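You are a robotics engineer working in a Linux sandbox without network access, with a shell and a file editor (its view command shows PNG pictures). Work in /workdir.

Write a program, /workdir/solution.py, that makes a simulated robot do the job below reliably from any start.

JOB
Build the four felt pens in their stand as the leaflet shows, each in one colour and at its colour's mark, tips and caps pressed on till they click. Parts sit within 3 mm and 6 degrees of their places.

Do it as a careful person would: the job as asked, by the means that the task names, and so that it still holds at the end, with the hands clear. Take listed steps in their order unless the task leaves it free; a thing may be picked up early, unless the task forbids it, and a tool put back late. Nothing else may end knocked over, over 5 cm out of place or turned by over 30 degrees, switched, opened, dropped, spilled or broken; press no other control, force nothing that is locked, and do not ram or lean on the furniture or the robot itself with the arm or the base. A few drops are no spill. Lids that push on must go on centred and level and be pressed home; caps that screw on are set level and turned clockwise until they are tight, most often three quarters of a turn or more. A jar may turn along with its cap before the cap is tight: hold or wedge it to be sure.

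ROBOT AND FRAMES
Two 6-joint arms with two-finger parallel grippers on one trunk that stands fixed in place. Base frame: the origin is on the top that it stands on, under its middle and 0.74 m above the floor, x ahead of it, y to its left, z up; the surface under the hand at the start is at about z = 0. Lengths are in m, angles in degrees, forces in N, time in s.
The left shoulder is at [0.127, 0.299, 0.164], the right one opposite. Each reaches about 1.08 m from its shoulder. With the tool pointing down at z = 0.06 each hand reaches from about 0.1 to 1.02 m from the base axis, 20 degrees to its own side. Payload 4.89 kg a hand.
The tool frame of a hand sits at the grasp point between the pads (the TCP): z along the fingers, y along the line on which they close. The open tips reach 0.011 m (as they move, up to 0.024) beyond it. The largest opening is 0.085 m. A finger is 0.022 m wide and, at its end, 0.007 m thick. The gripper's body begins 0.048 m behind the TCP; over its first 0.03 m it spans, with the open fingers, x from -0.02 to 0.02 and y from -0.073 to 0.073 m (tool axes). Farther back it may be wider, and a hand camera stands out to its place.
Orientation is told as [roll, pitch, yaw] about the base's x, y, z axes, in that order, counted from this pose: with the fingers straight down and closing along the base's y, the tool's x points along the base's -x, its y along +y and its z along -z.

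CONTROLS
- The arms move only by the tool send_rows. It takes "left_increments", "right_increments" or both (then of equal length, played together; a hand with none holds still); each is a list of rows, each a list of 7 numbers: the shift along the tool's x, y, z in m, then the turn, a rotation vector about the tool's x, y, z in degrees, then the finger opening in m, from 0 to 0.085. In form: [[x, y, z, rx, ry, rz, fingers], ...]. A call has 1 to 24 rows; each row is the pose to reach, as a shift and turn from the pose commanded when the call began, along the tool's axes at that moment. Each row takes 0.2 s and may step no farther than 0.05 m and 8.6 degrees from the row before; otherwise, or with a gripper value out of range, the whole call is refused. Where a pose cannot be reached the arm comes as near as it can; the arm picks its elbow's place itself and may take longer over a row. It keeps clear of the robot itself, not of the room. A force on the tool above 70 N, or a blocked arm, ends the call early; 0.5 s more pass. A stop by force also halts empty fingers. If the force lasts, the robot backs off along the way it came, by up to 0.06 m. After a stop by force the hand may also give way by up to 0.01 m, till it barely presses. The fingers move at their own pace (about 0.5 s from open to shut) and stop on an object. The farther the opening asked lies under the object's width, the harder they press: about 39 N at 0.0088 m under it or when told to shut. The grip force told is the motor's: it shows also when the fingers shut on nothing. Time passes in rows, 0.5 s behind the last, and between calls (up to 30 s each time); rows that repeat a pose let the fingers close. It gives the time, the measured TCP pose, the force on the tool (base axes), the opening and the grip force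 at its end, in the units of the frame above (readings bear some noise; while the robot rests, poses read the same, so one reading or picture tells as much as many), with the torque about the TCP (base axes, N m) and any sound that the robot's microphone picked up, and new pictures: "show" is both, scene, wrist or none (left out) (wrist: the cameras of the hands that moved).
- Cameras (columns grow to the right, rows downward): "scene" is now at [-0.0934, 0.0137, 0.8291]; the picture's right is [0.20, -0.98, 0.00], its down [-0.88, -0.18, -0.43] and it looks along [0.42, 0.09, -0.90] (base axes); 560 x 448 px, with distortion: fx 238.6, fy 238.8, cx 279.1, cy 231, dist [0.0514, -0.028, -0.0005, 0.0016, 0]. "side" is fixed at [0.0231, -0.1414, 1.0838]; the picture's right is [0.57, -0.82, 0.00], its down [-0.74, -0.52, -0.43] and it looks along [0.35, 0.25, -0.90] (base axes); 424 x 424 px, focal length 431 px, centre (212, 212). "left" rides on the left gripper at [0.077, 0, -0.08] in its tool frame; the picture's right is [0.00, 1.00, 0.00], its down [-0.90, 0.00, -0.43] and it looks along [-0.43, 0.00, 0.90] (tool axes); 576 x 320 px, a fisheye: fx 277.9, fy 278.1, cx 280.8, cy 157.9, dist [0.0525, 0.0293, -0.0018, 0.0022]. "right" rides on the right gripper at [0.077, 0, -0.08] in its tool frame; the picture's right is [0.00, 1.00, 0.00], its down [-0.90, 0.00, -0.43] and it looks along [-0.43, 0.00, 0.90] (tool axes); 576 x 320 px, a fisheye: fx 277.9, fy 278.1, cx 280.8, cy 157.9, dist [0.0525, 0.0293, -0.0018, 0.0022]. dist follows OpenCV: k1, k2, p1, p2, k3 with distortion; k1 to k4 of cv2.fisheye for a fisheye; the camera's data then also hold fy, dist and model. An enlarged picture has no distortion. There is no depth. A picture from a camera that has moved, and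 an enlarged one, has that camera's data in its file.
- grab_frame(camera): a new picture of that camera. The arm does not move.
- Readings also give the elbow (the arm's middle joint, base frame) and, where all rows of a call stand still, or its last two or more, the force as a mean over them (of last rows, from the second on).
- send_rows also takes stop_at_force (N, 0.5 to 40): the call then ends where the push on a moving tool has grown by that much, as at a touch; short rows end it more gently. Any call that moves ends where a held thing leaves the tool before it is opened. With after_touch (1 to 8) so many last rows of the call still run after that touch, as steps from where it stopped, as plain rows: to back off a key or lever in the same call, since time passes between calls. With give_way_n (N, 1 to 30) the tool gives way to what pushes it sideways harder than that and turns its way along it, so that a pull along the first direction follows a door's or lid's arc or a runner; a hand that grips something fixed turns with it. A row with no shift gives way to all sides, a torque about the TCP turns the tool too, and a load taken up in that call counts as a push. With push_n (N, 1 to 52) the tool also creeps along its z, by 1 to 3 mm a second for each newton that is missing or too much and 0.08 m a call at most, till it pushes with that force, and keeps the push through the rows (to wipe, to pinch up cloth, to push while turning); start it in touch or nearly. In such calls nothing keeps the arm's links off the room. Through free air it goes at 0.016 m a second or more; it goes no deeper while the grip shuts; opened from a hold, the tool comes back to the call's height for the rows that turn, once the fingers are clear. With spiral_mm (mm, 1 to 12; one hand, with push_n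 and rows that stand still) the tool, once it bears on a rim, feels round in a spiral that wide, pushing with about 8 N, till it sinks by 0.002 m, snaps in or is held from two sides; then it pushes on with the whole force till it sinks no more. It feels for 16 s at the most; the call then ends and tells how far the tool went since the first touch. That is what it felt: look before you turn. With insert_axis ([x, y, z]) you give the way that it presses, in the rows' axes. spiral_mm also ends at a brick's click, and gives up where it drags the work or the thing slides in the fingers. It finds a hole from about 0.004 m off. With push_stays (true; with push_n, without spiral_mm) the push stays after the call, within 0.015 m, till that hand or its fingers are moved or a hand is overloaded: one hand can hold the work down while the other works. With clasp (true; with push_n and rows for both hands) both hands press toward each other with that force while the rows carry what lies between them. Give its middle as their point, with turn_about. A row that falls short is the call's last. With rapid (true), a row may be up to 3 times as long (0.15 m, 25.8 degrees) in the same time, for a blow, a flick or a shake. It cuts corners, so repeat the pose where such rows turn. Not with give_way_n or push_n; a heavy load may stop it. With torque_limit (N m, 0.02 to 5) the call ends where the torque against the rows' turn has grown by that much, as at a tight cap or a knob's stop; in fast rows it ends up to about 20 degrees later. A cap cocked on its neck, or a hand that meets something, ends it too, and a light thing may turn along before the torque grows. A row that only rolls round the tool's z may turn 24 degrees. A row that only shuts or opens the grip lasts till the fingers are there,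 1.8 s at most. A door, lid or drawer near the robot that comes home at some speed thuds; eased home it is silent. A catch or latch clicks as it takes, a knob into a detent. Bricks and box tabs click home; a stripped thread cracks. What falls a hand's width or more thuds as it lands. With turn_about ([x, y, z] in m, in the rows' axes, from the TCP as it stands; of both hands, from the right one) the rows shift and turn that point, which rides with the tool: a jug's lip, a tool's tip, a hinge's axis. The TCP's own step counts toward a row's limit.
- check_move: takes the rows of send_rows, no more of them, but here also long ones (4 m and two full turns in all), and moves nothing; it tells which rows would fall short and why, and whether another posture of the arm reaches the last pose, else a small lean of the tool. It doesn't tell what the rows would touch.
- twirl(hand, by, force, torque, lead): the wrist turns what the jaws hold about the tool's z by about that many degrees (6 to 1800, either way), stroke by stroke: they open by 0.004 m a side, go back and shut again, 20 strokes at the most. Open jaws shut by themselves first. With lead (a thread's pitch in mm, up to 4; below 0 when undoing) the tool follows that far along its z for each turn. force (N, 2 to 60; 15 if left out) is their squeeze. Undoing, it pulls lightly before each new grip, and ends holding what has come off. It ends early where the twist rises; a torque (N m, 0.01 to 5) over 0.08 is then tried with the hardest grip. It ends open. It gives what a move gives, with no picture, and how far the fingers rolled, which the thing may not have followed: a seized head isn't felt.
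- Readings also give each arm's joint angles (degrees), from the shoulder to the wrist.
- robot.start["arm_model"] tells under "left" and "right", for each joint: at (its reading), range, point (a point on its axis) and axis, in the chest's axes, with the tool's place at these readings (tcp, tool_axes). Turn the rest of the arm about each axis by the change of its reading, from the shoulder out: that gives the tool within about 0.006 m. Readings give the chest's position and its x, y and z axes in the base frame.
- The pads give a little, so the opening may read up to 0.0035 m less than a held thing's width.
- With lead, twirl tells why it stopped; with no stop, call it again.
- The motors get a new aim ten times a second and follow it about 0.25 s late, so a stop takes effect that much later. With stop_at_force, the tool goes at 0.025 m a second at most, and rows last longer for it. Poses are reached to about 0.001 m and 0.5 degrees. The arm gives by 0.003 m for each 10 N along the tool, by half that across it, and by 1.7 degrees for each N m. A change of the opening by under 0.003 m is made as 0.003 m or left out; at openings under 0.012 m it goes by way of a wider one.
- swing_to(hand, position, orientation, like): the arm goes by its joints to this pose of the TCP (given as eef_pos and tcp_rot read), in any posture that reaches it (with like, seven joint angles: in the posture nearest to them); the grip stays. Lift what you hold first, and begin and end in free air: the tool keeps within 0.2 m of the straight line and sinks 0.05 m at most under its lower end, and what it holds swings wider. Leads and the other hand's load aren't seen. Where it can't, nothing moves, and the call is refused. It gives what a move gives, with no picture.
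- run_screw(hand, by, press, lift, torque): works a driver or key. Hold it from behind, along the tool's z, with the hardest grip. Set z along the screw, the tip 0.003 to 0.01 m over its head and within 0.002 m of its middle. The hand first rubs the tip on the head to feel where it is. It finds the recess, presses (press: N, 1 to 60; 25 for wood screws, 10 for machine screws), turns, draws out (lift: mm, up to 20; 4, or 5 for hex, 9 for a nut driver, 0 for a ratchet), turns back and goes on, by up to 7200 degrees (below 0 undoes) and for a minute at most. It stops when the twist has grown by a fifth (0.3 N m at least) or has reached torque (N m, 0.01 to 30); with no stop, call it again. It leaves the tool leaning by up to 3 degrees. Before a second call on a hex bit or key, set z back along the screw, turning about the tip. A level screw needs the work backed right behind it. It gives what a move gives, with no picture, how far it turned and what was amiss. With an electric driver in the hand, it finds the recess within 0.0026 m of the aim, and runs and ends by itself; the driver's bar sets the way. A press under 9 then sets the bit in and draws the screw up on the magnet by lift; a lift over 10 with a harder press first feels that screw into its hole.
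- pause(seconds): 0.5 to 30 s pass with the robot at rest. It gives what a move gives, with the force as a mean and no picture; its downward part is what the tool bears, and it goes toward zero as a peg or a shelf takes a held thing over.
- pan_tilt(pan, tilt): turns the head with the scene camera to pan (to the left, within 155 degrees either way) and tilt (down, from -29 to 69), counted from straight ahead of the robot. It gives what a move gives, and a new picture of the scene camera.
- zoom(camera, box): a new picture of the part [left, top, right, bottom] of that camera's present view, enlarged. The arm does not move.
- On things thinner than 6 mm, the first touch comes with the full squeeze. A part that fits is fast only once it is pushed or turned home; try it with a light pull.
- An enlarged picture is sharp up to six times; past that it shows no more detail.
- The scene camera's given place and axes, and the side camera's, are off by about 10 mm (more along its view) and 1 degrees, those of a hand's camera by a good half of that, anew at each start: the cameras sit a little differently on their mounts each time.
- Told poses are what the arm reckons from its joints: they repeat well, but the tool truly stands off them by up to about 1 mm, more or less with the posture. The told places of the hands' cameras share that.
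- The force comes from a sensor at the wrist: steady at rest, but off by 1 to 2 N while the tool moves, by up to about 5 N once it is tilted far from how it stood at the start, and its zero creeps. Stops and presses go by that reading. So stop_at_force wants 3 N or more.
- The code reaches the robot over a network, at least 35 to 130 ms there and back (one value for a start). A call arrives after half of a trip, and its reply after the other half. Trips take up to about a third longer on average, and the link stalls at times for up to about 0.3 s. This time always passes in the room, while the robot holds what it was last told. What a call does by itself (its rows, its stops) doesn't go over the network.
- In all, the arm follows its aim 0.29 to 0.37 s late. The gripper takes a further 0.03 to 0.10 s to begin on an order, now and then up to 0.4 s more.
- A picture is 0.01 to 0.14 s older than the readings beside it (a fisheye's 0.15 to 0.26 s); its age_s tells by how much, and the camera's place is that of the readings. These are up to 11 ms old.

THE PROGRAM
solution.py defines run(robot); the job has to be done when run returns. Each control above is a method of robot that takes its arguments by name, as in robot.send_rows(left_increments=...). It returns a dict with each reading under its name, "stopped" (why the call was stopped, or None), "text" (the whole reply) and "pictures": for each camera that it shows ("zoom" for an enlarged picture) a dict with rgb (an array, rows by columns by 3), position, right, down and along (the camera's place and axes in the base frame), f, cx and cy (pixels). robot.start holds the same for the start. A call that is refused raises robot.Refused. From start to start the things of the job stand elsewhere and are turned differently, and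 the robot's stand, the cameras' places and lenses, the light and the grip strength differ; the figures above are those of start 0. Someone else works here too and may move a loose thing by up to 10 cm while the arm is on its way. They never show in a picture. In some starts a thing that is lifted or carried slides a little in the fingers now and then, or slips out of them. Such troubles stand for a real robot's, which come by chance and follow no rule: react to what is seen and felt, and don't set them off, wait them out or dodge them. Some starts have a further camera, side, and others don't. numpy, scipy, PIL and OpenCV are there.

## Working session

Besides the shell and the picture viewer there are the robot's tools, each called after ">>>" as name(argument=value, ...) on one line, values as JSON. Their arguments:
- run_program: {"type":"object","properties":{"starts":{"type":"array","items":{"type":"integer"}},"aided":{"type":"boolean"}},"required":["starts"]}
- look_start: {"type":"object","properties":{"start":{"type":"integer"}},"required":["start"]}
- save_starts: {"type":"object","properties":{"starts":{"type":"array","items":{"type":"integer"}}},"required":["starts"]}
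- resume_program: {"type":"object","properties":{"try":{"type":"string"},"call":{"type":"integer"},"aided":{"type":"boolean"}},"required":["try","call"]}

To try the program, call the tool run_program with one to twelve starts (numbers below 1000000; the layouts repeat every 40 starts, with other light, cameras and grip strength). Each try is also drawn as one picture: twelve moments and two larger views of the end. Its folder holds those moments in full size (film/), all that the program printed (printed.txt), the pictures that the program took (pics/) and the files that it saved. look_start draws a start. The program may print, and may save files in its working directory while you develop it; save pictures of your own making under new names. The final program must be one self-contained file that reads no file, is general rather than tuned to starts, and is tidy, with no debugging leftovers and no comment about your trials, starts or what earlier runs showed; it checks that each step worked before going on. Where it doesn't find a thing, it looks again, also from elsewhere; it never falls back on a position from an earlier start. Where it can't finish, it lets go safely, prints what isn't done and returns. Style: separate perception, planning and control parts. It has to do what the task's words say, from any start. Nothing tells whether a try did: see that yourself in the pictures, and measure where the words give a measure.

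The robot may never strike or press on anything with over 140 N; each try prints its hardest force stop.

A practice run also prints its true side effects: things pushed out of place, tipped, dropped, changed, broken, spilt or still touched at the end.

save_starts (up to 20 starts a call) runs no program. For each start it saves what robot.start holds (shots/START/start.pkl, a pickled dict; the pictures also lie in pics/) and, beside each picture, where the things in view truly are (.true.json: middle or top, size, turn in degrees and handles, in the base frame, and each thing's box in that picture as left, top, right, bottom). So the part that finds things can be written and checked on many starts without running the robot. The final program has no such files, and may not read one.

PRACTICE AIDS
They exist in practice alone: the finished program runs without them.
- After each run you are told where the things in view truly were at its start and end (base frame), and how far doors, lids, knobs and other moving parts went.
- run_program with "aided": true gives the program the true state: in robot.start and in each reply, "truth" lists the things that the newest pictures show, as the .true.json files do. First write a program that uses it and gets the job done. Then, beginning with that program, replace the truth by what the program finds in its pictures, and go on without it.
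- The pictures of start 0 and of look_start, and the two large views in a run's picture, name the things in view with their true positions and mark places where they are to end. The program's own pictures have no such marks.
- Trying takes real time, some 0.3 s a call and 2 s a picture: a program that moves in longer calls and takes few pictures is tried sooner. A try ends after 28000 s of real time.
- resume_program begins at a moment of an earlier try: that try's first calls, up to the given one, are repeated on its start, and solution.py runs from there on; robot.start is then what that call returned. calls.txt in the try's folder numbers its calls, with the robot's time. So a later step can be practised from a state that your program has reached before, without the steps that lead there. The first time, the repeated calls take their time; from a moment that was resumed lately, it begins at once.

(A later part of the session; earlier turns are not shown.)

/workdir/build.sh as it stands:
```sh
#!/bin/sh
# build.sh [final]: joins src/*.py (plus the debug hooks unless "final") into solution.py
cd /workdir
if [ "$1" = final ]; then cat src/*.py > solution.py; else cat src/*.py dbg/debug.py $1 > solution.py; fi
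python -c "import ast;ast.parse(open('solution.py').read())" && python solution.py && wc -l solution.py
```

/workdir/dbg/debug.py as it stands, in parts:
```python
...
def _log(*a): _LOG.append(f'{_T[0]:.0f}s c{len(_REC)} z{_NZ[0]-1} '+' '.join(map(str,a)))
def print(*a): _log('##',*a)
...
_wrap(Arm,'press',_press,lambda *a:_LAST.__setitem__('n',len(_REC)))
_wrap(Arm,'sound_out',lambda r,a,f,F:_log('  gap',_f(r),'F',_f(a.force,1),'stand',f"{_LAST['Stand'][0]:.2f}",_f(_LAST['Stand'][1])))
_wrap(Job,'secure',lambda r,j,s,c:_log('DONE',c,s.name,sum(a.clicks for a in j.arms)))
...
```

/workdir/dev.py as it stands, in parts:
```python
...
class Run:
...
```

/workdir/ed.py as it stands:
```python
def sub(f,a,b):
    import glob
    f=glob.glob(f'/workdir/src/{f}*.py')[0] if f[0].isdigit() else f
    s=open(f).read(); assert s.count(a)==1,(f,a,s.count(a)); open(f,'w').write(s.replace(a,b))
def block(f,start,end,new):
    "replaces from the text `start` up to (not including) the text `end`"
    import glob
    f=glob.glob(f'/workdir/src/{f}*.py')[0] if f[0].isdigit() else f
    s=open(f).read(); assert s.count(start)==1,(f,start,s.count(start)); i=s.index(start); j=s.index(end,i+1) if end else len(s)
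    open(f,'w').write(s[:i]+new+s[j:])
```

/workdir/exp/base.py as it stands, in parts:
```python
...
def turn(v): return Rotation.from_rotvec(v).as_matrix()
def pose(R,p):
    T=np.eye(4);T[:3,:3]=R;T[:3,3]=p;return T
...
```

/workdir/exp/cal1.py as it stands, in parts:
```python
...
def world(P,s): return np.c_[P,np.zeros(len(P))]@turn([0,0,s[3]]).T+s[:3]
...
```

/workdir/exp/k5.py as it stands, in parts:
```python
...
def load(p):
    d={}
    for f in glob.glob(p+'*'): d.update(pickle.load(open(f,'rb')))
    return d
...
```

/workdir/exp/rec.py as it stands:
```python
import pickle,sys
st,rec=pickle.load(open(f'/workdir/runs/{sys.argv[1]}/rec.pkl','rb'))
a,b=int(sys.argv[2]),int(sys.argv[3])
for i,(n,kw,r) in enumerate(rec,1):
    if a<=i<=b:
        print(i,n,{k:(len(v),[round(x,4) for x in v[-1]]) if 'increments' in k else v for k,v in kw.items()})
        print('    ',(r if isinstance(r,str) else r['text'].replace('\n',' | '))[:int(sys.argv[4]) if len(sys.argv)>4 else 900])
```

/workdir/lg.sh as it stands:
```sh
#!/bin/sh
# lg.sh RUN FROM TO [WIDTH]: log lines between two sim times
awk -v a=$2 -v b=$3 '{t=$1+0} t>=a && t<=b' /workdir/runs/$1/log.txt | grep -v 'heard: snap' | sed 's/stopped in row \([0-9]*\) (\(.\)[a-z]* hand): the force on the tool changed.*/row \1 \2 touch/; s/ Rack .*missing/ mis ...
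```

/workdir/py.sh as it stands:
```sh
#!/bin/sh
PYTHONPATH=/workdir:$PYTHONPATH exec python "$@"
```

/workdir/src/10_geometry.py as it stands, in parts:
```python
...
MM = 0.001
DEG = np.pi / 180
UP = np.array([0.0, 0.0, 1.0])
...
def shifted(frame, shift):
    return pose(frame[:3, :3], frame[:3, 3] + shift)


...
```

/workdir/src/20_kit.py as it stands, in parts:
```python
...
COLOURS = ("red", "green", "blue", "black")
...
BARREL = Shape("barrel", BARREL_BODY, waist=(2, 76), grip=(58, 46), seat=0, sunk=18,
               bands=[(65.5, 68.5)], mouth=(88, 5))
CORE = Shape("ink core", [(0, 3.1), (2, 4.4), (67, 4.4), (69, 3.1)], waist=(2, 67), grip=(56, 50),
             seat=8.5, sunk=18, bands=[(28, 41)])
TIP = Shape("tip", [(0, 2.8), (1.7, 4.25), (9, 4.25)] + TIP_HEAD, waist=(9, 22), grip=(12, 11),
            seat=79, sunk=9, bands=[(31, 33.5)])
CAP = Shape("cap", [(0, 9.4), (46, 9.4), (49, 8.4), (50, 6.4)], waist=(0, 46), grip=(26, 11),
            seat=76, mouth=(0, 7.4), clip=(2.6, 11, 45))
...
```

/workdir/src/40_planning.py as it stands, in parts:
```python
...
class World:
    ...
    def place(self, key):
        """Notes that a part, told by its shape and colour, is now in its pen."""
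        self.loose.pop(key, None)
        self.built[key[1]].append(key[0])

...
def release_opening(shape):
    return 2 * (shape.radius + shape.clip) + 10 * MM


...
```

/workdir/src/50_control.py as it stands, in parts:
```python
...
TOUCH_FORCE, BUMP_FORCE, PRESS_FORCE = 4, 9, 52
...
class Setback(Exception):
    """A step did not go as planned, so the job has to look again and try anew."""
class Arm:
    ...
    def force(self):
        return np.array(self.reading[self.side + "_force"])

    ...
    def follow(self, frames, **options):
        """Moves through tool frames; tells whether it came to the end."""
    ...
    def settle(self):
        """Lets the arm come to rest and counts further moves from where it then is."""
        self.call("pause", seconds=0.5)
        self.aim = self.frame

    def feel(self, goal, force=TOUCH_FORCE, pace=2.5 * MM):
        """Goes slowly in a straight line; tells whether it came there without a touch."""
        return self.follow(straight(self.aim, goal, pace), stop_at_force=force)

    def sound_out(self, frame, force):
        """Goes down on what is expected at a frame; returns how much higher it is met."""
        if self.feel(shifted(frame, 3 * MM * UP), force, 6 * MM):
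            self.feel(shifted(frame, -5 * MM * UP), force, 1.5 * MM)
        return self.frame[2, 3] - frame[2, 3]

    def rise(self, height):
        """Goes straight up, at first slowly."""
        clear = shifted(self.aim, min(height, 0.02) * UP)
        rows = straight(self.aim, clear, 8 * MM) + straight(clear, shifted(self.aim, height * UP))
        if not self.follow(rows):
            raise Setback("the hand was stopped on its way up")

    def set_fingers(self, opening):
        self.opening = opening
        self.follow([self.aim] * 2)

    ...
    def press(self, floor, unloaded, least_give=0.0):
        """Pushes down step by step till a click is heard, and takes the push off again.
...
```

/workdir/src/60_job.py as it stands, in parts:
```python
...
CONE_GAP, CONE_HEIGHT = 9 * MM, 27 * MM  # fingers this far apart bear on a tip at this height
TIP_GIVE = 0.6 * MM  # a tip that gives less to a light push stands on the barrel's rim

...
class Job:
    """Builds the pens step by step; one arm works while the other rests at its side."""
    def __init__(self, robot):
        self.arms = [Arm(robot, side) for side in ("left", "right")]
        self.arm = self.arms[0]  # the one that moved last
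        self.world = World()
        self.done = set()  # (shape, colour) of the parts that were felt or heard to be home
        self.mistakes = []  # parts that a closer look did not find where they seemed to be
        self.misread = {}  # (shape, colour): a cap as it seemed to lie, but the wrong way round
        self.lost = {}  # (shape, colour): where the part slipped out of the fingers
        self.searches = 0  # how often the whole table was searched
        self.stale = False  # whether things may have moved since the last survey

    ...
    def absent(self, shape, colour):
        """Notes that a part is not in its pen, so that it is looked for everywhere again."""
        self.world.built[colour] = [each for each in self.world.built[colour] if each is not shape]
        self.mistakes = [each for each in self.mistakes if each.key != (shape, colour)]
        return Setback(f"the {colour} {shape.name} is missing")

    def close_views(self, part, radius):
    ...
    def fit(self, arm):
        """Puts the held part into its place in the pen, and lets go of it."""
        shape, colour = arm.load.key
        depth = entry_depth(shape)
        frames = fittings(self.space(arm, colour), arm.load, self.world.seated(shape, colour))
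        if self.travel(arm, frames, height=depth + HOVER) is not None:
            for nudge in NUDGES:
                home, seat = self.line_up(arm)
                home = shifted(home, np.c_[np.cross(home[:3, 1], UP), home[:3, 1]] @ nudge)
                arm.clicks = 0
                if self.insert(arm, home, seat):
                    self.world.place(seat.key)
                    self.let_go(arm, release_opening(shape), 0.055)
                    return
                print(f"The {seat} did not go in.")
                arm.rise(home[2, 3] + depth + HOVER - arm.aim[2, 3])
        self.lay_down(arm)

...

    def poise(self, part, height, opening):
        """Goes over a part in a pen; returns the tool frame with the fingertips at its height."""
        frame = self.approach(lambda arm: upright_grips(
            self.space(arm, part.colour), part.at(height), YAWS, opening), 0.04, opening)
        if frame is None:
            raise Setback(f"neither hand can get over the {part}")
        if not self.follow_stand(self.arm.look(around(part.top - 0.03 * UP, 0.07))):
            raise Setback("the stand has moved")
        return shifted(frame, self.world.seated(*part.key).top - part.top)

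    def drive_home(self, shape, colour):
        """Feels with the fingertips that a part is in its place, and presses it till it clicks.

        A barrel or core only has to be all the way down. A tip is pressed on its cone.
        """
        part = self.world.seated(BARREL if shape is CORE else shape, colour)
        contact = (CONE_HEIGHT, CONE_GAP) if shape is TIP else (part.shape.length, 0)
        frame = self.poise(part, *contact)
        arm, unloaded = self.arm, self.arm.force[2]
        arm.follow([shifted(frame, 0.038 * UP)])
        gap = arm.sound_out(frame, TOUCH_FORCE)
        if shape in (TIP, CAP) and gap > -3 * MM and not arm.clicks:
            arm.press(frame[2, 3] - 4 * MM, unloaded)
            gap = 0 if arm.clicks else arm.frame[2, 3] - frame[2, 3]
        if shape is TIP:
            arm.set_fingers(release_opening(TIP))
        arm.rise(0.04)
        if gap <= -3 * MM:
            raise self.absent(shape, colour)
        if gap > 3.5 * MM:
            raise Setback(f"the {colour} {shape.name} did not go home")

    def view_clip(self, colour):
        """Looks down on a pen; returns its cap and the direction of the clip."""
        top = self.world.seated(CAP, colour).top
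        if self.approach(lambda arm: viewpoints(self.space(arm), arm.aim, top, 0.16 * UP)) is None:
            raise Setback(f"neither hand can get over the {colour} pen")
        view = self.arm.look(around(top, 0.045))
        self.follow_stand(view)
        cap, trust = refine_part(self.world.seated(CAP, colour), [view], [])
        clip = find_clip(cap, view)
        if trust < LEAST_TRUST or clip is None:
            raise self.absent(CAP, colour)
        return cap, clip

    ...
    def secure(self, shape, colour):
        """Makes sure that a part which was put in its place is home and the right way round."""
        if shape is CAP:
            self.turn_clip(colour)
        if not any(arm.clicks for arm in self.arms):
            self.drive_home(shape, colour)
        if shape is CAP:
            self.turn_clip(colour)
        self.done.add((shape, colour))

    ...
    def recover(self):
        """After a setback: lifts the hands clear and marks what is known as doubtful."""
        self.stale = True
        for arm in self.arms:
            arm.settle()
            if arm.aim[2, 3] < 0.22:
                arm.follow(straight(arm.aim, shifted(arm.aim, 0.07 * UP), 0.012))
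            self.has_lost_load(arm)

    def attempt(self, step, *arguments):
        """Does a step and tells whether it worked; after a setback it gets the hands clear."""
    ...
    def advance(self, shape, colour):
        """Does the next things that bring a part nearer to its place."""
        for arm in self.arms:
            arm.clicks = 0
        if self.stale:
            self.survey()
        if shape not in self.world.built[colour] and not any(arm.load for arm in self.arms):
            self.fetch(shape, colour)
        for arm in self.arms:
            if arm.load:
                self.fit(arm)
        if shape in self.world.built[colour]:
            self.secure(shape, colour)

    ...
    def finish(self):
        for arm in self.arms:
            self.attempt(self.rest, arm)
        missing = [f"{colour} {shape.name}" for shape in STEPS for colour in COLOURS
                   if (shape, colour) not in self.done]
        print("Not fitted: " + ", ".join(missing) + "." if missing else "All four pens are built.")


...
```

```bash
cd /workdir && cat > exp/rc.py <<'E'
"compact record: rc.py RUN SIDE A B"
import pickle,sys,numpy as np
st,rec=pickle.load(open(f'/workdir/runs/{sys.argv[1]}/rec.pkl','rb'));s=sys.argv[2];a,b=map(int,sys.argv[3:5])
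for i,(n,kw,r) in enumerate(rec,1):
    if a<=i<=b and not isinstance(r,str) and s+'_eef_pos' in r:
        o=kw.get(s+'_increments',[[0]*7])[-1][6]
        print(i,n[:5],f'o{o*1e3:.1f}',(np.array(r[s+'_eef_pos'])*1e3).round(1),'Fz',r[s+'_force'][2],'w',round(r[s+'_grip_width']*1e3,1),'g',r[s+'_grasp_force'],r.get('heard',''),(r['stopped'] or '')[28:50])
E
./py.sh exp/rc.py 037_start334 right 686 703; ./py.sh exp/rc.py 037_start334 left 919 935; cat dbg/resume263.py
```

```text
686 send_ o9.0 [338.9 115.  173.7] Fz 0.1 w 9.6 g 0.0  
687 send_ o9.0 [338.2 114.7 138.2] Fz 0.3 w 9.6 g 0.1  
688 send_ o9.0 [338.6 115.3 135.2] Fz 3.1 w 9.6 g 25.3  ): the force on the to
689 pause o0.0 [338.7 114.8 135.6] Fz 0.1 w 9.6 g 0.1  
690 send_ o9.0 [338.7 114.8 134.6] Fz 2.6 w 10.5 g 4.2  
691 send_ o9.0 [339.  115.1 134.5] Fz 7.2 w 10.5 g 3.3  
692 send_ o9.0 [338.7 115.2 134.3] Fz 9.3 w 10.5 g 4.1  
693 send_ o9.0 [338.4 114.8 134.1] Fz 10.7 w 10.8 g 4.0  
694 send_ o9.0 [338.7 114.8 133.6] Fz 13.2 w 10.8 g 20.3  
695 send_ o9.0 [338.8 114.8 133.6] Fz 17.4 w 10.8 g 20.3  
696 send_ o9.0 [339.2 115.2 133.5] Fz 20.0 w 10.8 g 19.8  
697 send_ o9.0 [339.7 115.8 133.5] Fz 21.8 w 10.8 g 19.5  
698 send_ o9.0 [339.  114.8 130.1] Fz 18.8 w 10.8 g 20.1 snap 
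699 send_ o9.0 [338.2 114.6 130. ] Fz 11.6 w 10.8 g 20.0  
700 send_ o9.0 [337.6 113.9 128.8] Fz 0.3 w 18.9 g 0.1  ): the held thing left
701 pause o0.0 [338.  114.4 130.1] Fz 4.0 w 10.8 g 17.1  
702 send_ o9.0 [338.1 114.5 129.7] Fz 0.3 w 13.2 g 0.0  ): the held thing left
703 pause o0.0 [338.5 114.6 129.5] Fz 0.3 w 18.0 g 1.3  
919 pause o0.0 [282.4  28.7 172.5] Fz -0.5 w 9.9 g 0.2  
921 send_ o9.0 [281.4  27.6 172.5] Fz -0.5 w 9.9 g 0.0  
922 send_ o9.0 [281.4  27.5 138. ] Fz -0.5 w 9.9 g 0.1  
923 send_ o9.0 [282.2  26.7 131.9] Fz -0.2 w 12.9 g 3.2  : the force on the too
924 pause o0.0 [281.9  27.4 132.2] Fz -0.4 w 10.5 g 4.2  
925 send_ o9.0 [281.9  27.3 130.8] Fz 0.4 w 11.7 g 6.2  : the held thing left 
926 pause o0.0 [282.3  27.1 131.7] Fz 3.3 w 10.5 g 18.9  
927 send_ o9.0 [282.5  26.9 131.7] Fz 4.3 w 10.5 g 18.5  
928 send_ o9.0 [281.8  27.3 131.5] Fz 9.2 w 10.5 g 18.4  
929 send_ o9.0 [282.3  27.6 131.5] Fz 12.1 w 10.5 g 18.6  
930 send_ o9.0 [282.2  26.5 131.4] Fz 16.8 w 10.5 g 18.0  
931 send_ o9.0 [281.7  27.4 130.1] Fz 16.6 w 10.5 g 18.1 snap 
932 send_ o9.0 [281.8  28.  130.1] Fz 7.8 w 10.5 g 18.1  
933 send_ o9.0 [281.8  28.  130.3] Fz 2.9 w 10.5 g 17.9  
934 send_ o9.0 [281.6  27.6 132.1] Fz -0.7 w 8.7 g 0.1  : the held thing left 
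935 pause o0.0 [281.5  27.6 132.1] Fz -0.9 w 9.3 g 5.1  


# ---- practice harness: goes on from the moment of 033_start263 at which the tip lay by the stand
def _run(robot):
    robot.start={**robot.start,'arm_model':{s:{'point':[[.06,y,0]]} for s,y in(('left',.42),('right',-.42))}} if 'arm_model' not in robot.start else robot.start
    job=Job(robot)
    for arm in job.arms:
        b,c=_CAL[arm.side];arm.camera.balance=np.array(b,np.float32);arm.camera.correction=np.array(c);arm.settle()
    w=job.world;w.walls=np.array(_WALLS);mk=lambda K,x,y,a:K(pose(turn(a*DEG*UP),[x*MM,y*MM,0]))
    w.stand,w.rack,w.board,w.leaflet=mk(Stand,289.8,102.4,5.1),mk(Rack,309.7,354.4,74.6),mk(Board,314.9,-154.3,-90.1),mk(Leaflet,521.4,181.9,1);w.holes=dict(green=0,red=1,black=2,blue=3)
    w.built={c:[BARREL,CORE]+[TIP]*(c!='green') for c in COLOURS};job.done={(s,c) for c in COLOURS for s in w.built[c]};job.stale=True
    for _ in range(8):
        job.attempt(job.advance,TIP,'green')
        if (TIP,'green') in job.done: break
    job.finish()
_CAL= {'left': ([0.9937984347343445, 1.003159523010254, 1.0030442476272583], [[0.9999976087543048, 0.0019202260316964386, -0.001046526473399801, -0.001], [-0.0019194949502100065, 0.9999979133715908, 0.0006991363246631977, -0.0002], [0.0010478667894582598, -0.0006971258505755096, 0.9999992079950564, -0.0096], [0.0, 0.0, 0.0, 1.0]]), 'right': ([0.9975845813751221, 0.9980732202529907, 1.004273533821106], [[0.9998870347751466, -0.014662523945154585, -0.003305764680465593, 0.0013000000000000002], [0.014657893848302026, 0.9998915582579269, -0.0014205183795929215, -0.0006], [0.0033262345823400685, 0.0013719023626410415, 0.9999935270027555, -0.0038], [0.0, 0.0, 0.0, 1.0]])}
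_WALLS= [0.726, 0.834]
```

```bash
cd /workdir && cat > /tmp/e.py <<'E'
from ed import *
sub('60','''TIP_GIVE =''','''CONE_GIVE = 2.5 * MM  # and come this much lower as the cone spreads them
TIP_GIVE =''')
sub('60','''        self.done = set()  # (shape, colour) of the parts that were felt or heard to be home
''','''        self.clicked = set()  # (shape, colour) of the parts that were heard to click
        self.done = set()  # (shape, colour) of the parts that are home and the right way round
''')
sub('60','''        self.mistakes = [each for each in self.mistakes if each.key != (shape, colour)]
''','''        self.mistakes = [each for each in self.mistakes if each.key != (shape, colour)]
        self.clicked.discard((shape, colour))
''')
sub('60','''                    self.world.place(seat.key)
''','''                    self.world.place(seat.key)
                    self.note_click(arm, seat)
''')
sub('60','''    def poise(self, part, height, opening):
''','''    def note_click(self, arm, part):
        if arm.clicks:
            self.clicked.add(part.key)

    def poise(self, part, height, opening):
''')
block('60','''        frame = self.poise(part, *contact)
''','''    def view_clip''','''        slack = 3 * MM + (CONE_GIVE if shape is TIP else 0)
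        frame = self.poise(part, *contact)
        arm, unloaded = self.arm, self.arm.force[2]
        arm.clicks = 0
        arm.follow([shifted(frame, 0.038 * UP)])
        gap = arm.sound_out(frame, TOUCH_FORCE, slack + 2 * MM)
        found = gap > -slack
        if found and shape in (TIP, CAP) and not arm.clicks:
            arm.press(frame[2, 3] - slack - MM, unloaded)
            gap = arm.frame[2, 3] - frame[2, 3]
        self.note_click(arm, part)
        if shape is TIP:
            arm.set_fingers(release_opening(TIP))
        arm.rise(0.04)
        if not (arm.clicks or found):
            raise self.absent(shape, colour)
        if not (arm.clicks or -slack < gap < 3.5 * MM):
            raise Setback(f"the {colour} {shape.name} did not go home")

''')
sub('60','''        if not any(arm.clicks for arm in self.arms):
''','''        if (shape, colour) not in self.clicked:
''')
sub('60','''        for arm in self.arms:
            arm.clicks = 0
        if self.stale:
''','''        if self.stale:
''')
sub('50','''    def sound_out(self, frame, force):
        """Goes down on what is expected at a frame; returns how much higher it is met."""
        if self.feel(shifted(frame, 3 * MM * UP), force, 6 * MM):
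            self.feel(shifted(frame, -5 * MM * UP), force, 1.5 * MM)
''','''    def sound_out(self, frame, force, beyond=5 * MM):
        """Goes down on what is expected at a frame; returns how much higher it is met."""
        if self.feel(shifted(frame, 3 * MM * UP), force, 6 * MM):
            self.feel(shifted(frame, -beyond * UP), force, 1.5 * MM)
''')
sub('dbg/debug.py','lambda r,a,f,F:','lambda r,a,f,F,*_:')
E
PYTHONPATH=. python /tmp/e.py && diff keep/src_037/60_job.py src/60_job.py | head -90; grep -n "sound_out\|clicks" exp/mock*.py | head
```

```text
7a8
> CONE_GIVE = 2.5 * MM  # and come this much lower as the cone spreads them
22c23,24
<         self.done = set()  # (shape, colour) of the parts that were felt or heard to be home
---
>         self.clicked = set()  # (shape, colour) of the parts that were heard to click
>         self.done = set()  # (shape, colour) of the parts that are home and the right way round
170a173
>         self.clicked.discard((shape, colour))
385a389
>                     self.note_click(arm, seat)
404a409,412
>     def note_click(self, arm, part):
>         if arm.clicks:
>             self.clicked.add(part.key)
> 
421a430
>         slack = 3 * MM + (CONE_GIVE if shape is TIP else 0)
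423a433
>         arm.clicks = 0
425,428c435,440
<         gap = arm.sound_out(frame, TOUCH_FORCE)
<         if shape in (TIP, CAP) and gap > -3 * MM and not arm.clicks:
<             arm.press(frame[2, 3] - 4 * MM, unloaded)
<             gap = 0 if arm.clicks else arm.frame[2, 3] - frame[2, 3]
---
>         gap = arm.sound_out(frame, TOUCH_FORCE, slack + 2 * MM)
>         found = gap > -slack
>         if found and shape in (TIP, CAP) and not arm.clicks:
>             arm.press(frame[2, 3] - slack - MM, unloaded)
>             gap = arm.frame[2, 3] - frame[2, 3]
>         self.note_click(arm, part)
432c444
<         if gap <= -3 * MM:
---
>         if not (arm.clicks or found):
434c446
<         if gap > 3.5 * MM:
---
>         if not (arm.clicks or -slack < gap < 3.5 * MM):
479c491
<         if not any(arm.clicks for arm in self.arms):
---
>         if (shape, colour) not in self.clicked:
508,509d519
<         for arm in self.arms:
<             arm.clicks = 0
exp/mock.py:5:    def __init__(s,side): s.side=side;s.base=BASE[side];s.aim=rest_posture(s.base).frame;s.opening=.085;s.load=None;s.clicks=0;s.w=None
exp/mock.py:12:    def sound_out(s,f,F): s.aim=f;return 0
```

```bash
cd /workdir && sed -i 's/def sound_out(s,f,F)/def sound_out(s,f,F,*_)/' exp/mock.py && grep -h "stock" runs/037_start334/log.txt | head -2 | cut -c1-260; grep -h " walls " runs/037_start334/log.txt; ./py.sh exp/rc.py 037_start334 right 499 504; sed -n '499,505p' runs/037_start334/calls.txt | cut -c1-120; ./py.sh - <<'E'
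from dev import *
R=Run('037_start334')
print({k:(c.balance.tolist(),c.correction.round(7).tolist()) for k,c in R.cams.items()})
E
```

```text
156s c106 z22 stock Stand [331.8 88.4 -0.1] 57.1 Rack [301.9 345.3 -0.3] 95.4 Board [316.0 -204.3 0.4] -90.0 Leaflet [514.2 18.9 0.0] 4.0 missing []
901s c565 z68 stock Stand [331.8 88.4 -0.4] 57.1 Rack [301.7 345.3 -0.3] 95.4 Board [316.0 -204.9 -0.0] -90.0 Leaflet [513.1 26.8 0.0] 4.0 missing ['green tip']
18s c9 z0 walls [734.0 788.0]
499 send_ o0.0 [268.5  13.  108.9] Fz 0.6 w 13.2 g 36.0  
500 send_ o0.0 [268.4  13.2 110. ] Fz -0.9 w 13.2 g 37.1  
501 send_ o23.4 [268.4  13.2 110. ] Fz -0.8 w 22.8 g 0.0  
502 send_ o23.4 [268.4  13.1 164.5] Fz -0.9 w 22.8 g 0.2  
504 send_ o23.4 [268.3  13.1 175.1] Fz -1.4 w 22.8 g 0.0  
499 811.2 s send_rows
500 812.3 s send_rows
501 813.7 s send_rows
502 815.6 s send_rows
503 815.9 s check_move
504 817.0 s send_rows
505 820.4 s send_rows
{'left': ([0.9664990901947021, 0.9937107563018799, 1.0427807569503784], [[0.9999894, -0.0040138, -0.0022696, -0.0011], [0.0040146, 0.9999919, 0.0003445, -0.0039], [0.0022682, -0.0003536, 0.9999974, -0.0106], [0.0, 0.0, 0.0, 1.0]]), 'right': ([0.9715099930763245, 0.9910314083099365, 1.0401396751403809], [[0.9999663, 0.0082032, -0.0003441, -0.0023], [-0.0082027, 0.9999656, 0.0012231, 0.0018], [0.0003541, -0.0012203, 0.9999992, -0.0026], [0.0, 0.0, 0.0, 1.0]])}
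```

```bash
cd /workdir && ./py.sh - <<'E'
from dev import *
R=Run('037_start334')
cal={k:(c.balance.tolist(),c.correction.tolist()) for k,c in R.cams.items()}
open('dbg/resume334.py','w').write('''

# ---- practice harness: goes on from call 502 of 037_start334 (green tip standing in its barrel)
def _run(robot):
    robot.start={**robot.start,'arm_model':{s:{'point':[[.06,y,0]]} for s,y in(('left',.42),('right',-.42))}} if 'arm_model' not in robot.start else robot.start
    job=Job(robot)
    for arm in job.arms:
        b,c=_CAL[arm.side];arm.camera.balance=np.array(b,np.float32);arm.camera.correction=np.array(c);arm.settle();arm.opening=arm.width
    job.arm=job.arms[1]
    w=job.world;w.walls=np.array([.734,.788]);mk=lambda K,x,y,a:K(pose(turn(a*DEG*UP),[x*MM,y*MM,0]))
    w.stand,w.rack,w.board,w.leaflet=mk(Stand,331.8,88.4,57.1),mk(Rack,301.9,345.3,95.4),mk(Board,316,-204.3,-90),mk(Leaflet,514,22,4);w.holes=dict(green=0,red=1,black=2,blue=3)
    w.built={c:[BARREL,CORE]+[TIP]*(c=='green') for c in COLOURS}
    for what,colour in(('unseated','green'),('seated','green'),('absent','red')):
        _log('##',what,job.attempt(job.drive_home,TIP,colour),len(job.clicked))
    job.finish()
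_CAL='''+repr(cal)+'\n')
E
./build.sh dbg/resume334.py
```

```text
2609 solution.py
```

>>> resume_program(try="037_start334", call=502)

```text
start 334: the program ran to its end; ended at 917 s after 68 calls; force stops 0; side effects: none; picture: runs/038_start334/film.png
truly, at the start (base frame, m): pen stand middle [0.331, 0.088, 0.015], turned 57.0 degrees; felt pen barrel middle [0.335, 0.32, 0.048], turned -85.0 degrees; ink core middle [0.266, 0.37, 0.039], turned -85.0 degrees; felt pen barrel middle [0.325, 0.431, 0.048], turned -85.0 degrees; ink core middle [0.277, 0.258, 0.039], turned -85.0 degrees; felt pen barrel middle [0.341, 0.264, 0.048], turned -85.0 degrees; ink core middle [0.261, 0.425, 0.039], turned -85.0 degrees; felt pen barrel middle [0.33, 0.376, 0.048], turned -85.0 degrees; ink core middle [0.272, 0.314, 0.039], turned -85.0 degrees; felt pen tip middle [0.232, -0.271, 0.007], turned -119.0 degrees; felt pen cap middle [0.327, -0.188, 0.025], turned 171.0 degrees; felt pen tip middle [0.242, -0.205, 0.007], turned 73.0 degrees; felt pen cap middle [0.392, -0.138, 0.018], turned 89.0 degrees; felt pen tip middle [0.283, -0.177, 0.027], turned -90.0 degrees; felt pen cap middle [0.355, -0.25, 0.025], turned 89.0 degrees; felt pen tip middle [0.238, -0.125, 0.007], turned -61.0 degrees
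truly, at the end (base frame, m): pen stand middle [0.331, 0.088, 0.015], turned 57.0 degrees; felt pen barrel middle [0.282, 0.027, 0.048], turned -102.0 degrees; ink core middle [0.283, 0.027, 0.047], turned 126.0 degrees; felt pen barrel middle [0.31, 0.071, 0.048], turned -29.0 degrees; ink core middle [0.311, 0.071, 0.047], turned -13.0 degrees; felt pen barrel middle [0.339, 0.114, 0.048], turned 49.0 degrees; ink core middle [0.338, 0.113, 0.047], turned 118.0 degrees; felt pen barrel middle [0.367, 0.158, 0.048], turned -13.0 degrees; ink core middle [0.367, 0.158, 0.047], turned -57.0 degrees; felt pen tip middle [0.282, 0.027, 0.103], turned -120.0 degrees; felt pen cap middle [0.327, -0.188, 0.025], turned 171.0 degrees; felt pen tip middle [0.222, -0.198, 0.007], turned 163.0 degrees; felt pen cap middle [0.392, -0.138, 0.018], turned 89.0 degrees; felt pen tip middle [0.283, -0.177, 0.027], turned -90.0 degrees; felt pen cap middle [0.355, -0.25, 0.025], turned 89.0 degrees; felt pen tip middle [0.238, -0.125, 0.007], turned -61.0 degrees
917s c68 z2 Not fitted: red barrel, green barrel, blue barrel, black barrel, red ink core, green ink core, blue ink core, black ink core, red tip, green tip, blue tip, black tip, red cap, green cap, blue cap, black cap. (4 setbacks, cpu 1)
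```

```bash
cd /workdir && ./build.sh final >/dev/null; ./lg.sh 038_start334 0 2000 260 | grep -v "Not fitted"; ./py.sh exp/rc.py 038_start334 right 34 56 | cut -c1-90
```

```text
829s c12 z0   stop: row 6 r touch
830s c13 z0   gap [0.4] F [0.6 0.5 0.3] stand 0.81 [-0.3 -0.0 0.6]
843s c23 z0   stop: stopped in row 2 (right hand): the held thing left the tool; the commanded pose is now the measured one
844s c24 z0   press 1 zero -0.1 6.7/3 6.6/5 6.0/8 5.2/11 4.7/13 4.1/14 4.1/17 2.2/18 2.4/8 1.8/1
848s c26 z0 ## unseated True 1
858s c34 z1   stop: row 10 r touch
859s c35 z1   gap [-3.6] F [0.3 0.4 0.2] stand 0.81 [-0.1 0.1 0.3]
878s c49 z1   stop: stopped in row 2 (right hand): the held thing left the tool; the commanded pose is now the measured one
879s c50 z1   press 0 zero 0.0 2.8/3 0.2/2 0.7/5 0.6/10 0.6/12 0.5/15 0.4/20 0.3/22 -0.2/26 0.2/14 0.3/8 1.5/3 1.5/4 2.6/1
883s c52 z1 ## seated True 1
892s c59 z2   gap [-6.8] F [0.8 0.3 0.2] stand 0.81 [0.2 -0.2 -0.1]
896s c61 z2 ## Looking again, since the red tip is missing.
896s c61 z2   last fits {'Stand': 0.81} False
901s c64 z2 ## absent False 1
34 send_ o9.0 [282.2  27.  131.5] Fz 0.6 w 9.9 g 2.0  d): the force on the t
35 pause o0.0 [282.2  27.1 131.5] Fz 0.2 w 9.9 g 1.8  
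36 send_ o9.0 [282.3  27.1 131.4] Fz 3.3 w 9.9 g 1.6  
37 send_ o9.0 [281.9  26.8 128.8] Fz 2.0 w 12.3 g 13.1  
38 send_ o9.0 [282.7  27.4 129.3] Fz 5.1 w 11.7 g 17.4  
39 send_ o9.0 [282.7  27.3 129.2] Fz 9.9 w 11.7 g 17.4  
40 send_ o9.0 [282.4  27.7 129.2] Fz 12.5 w 11.7 g 16.8  
41 send_ o9.0 [282.3  27.4 129.1] Fz 14.6 w 11.7 g 16.6  
42 send_ o9.0 [282.4  27.3 129. ] Fz 19.6 w 11.7 g 17.3  
43 send_ o9.0 [282.6  27.4 128.9] Fz 21.7 w 11.7 g 19.3  
44 send_ o9.0 [283.1  27.8 128.4] Fz 25.7 w 11.7 g 19.5  
45 send_ o9.0 [281.7  26.7 128.8] Fz 14.5 w 11.7 g 19.3  
46 send_ o9.0 [281.8  26.4 128.9] Fz 7.8 w 11.7 g 19.4  
47 send_ o9.0 [281.9  26.7 130.1] Fz 3.4 w 10.8 g 19.8  
48 send_ o9.0 [281.9  26.7 130.1] Fz 3.5 w 10.8 g 19.6  
49 send_ o9.0 [282.3  26.9 131.2] Fz 0.6 w 10.5 g 2.7  ): the held thing left
50 pause o0.0 [282.   26.8 132.3] Fz -0.1 w 9.3 g 4.5  
51 send_ o23.4 [282.   26.8 132.3] Fz 0.0 w 24.0 g 0.1  
52 send_ o23.4 [282.   26.6 172. ] Fz -0.6 w 24.0 g 0.1  
54 send_ o9.0 [310.9  71.2 174.3] Fz 0.1 w 9.6 g 0.1  
55 pause o0.0 [310.9  71.2 174.3] Fz 0.1 w 9.6 g 0.1  
```

```bash
cd /workdir && ./build.sh && rm -rf keep/src_039 && cp -r src keep/src_039
```

```text
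2593 solution.py
```

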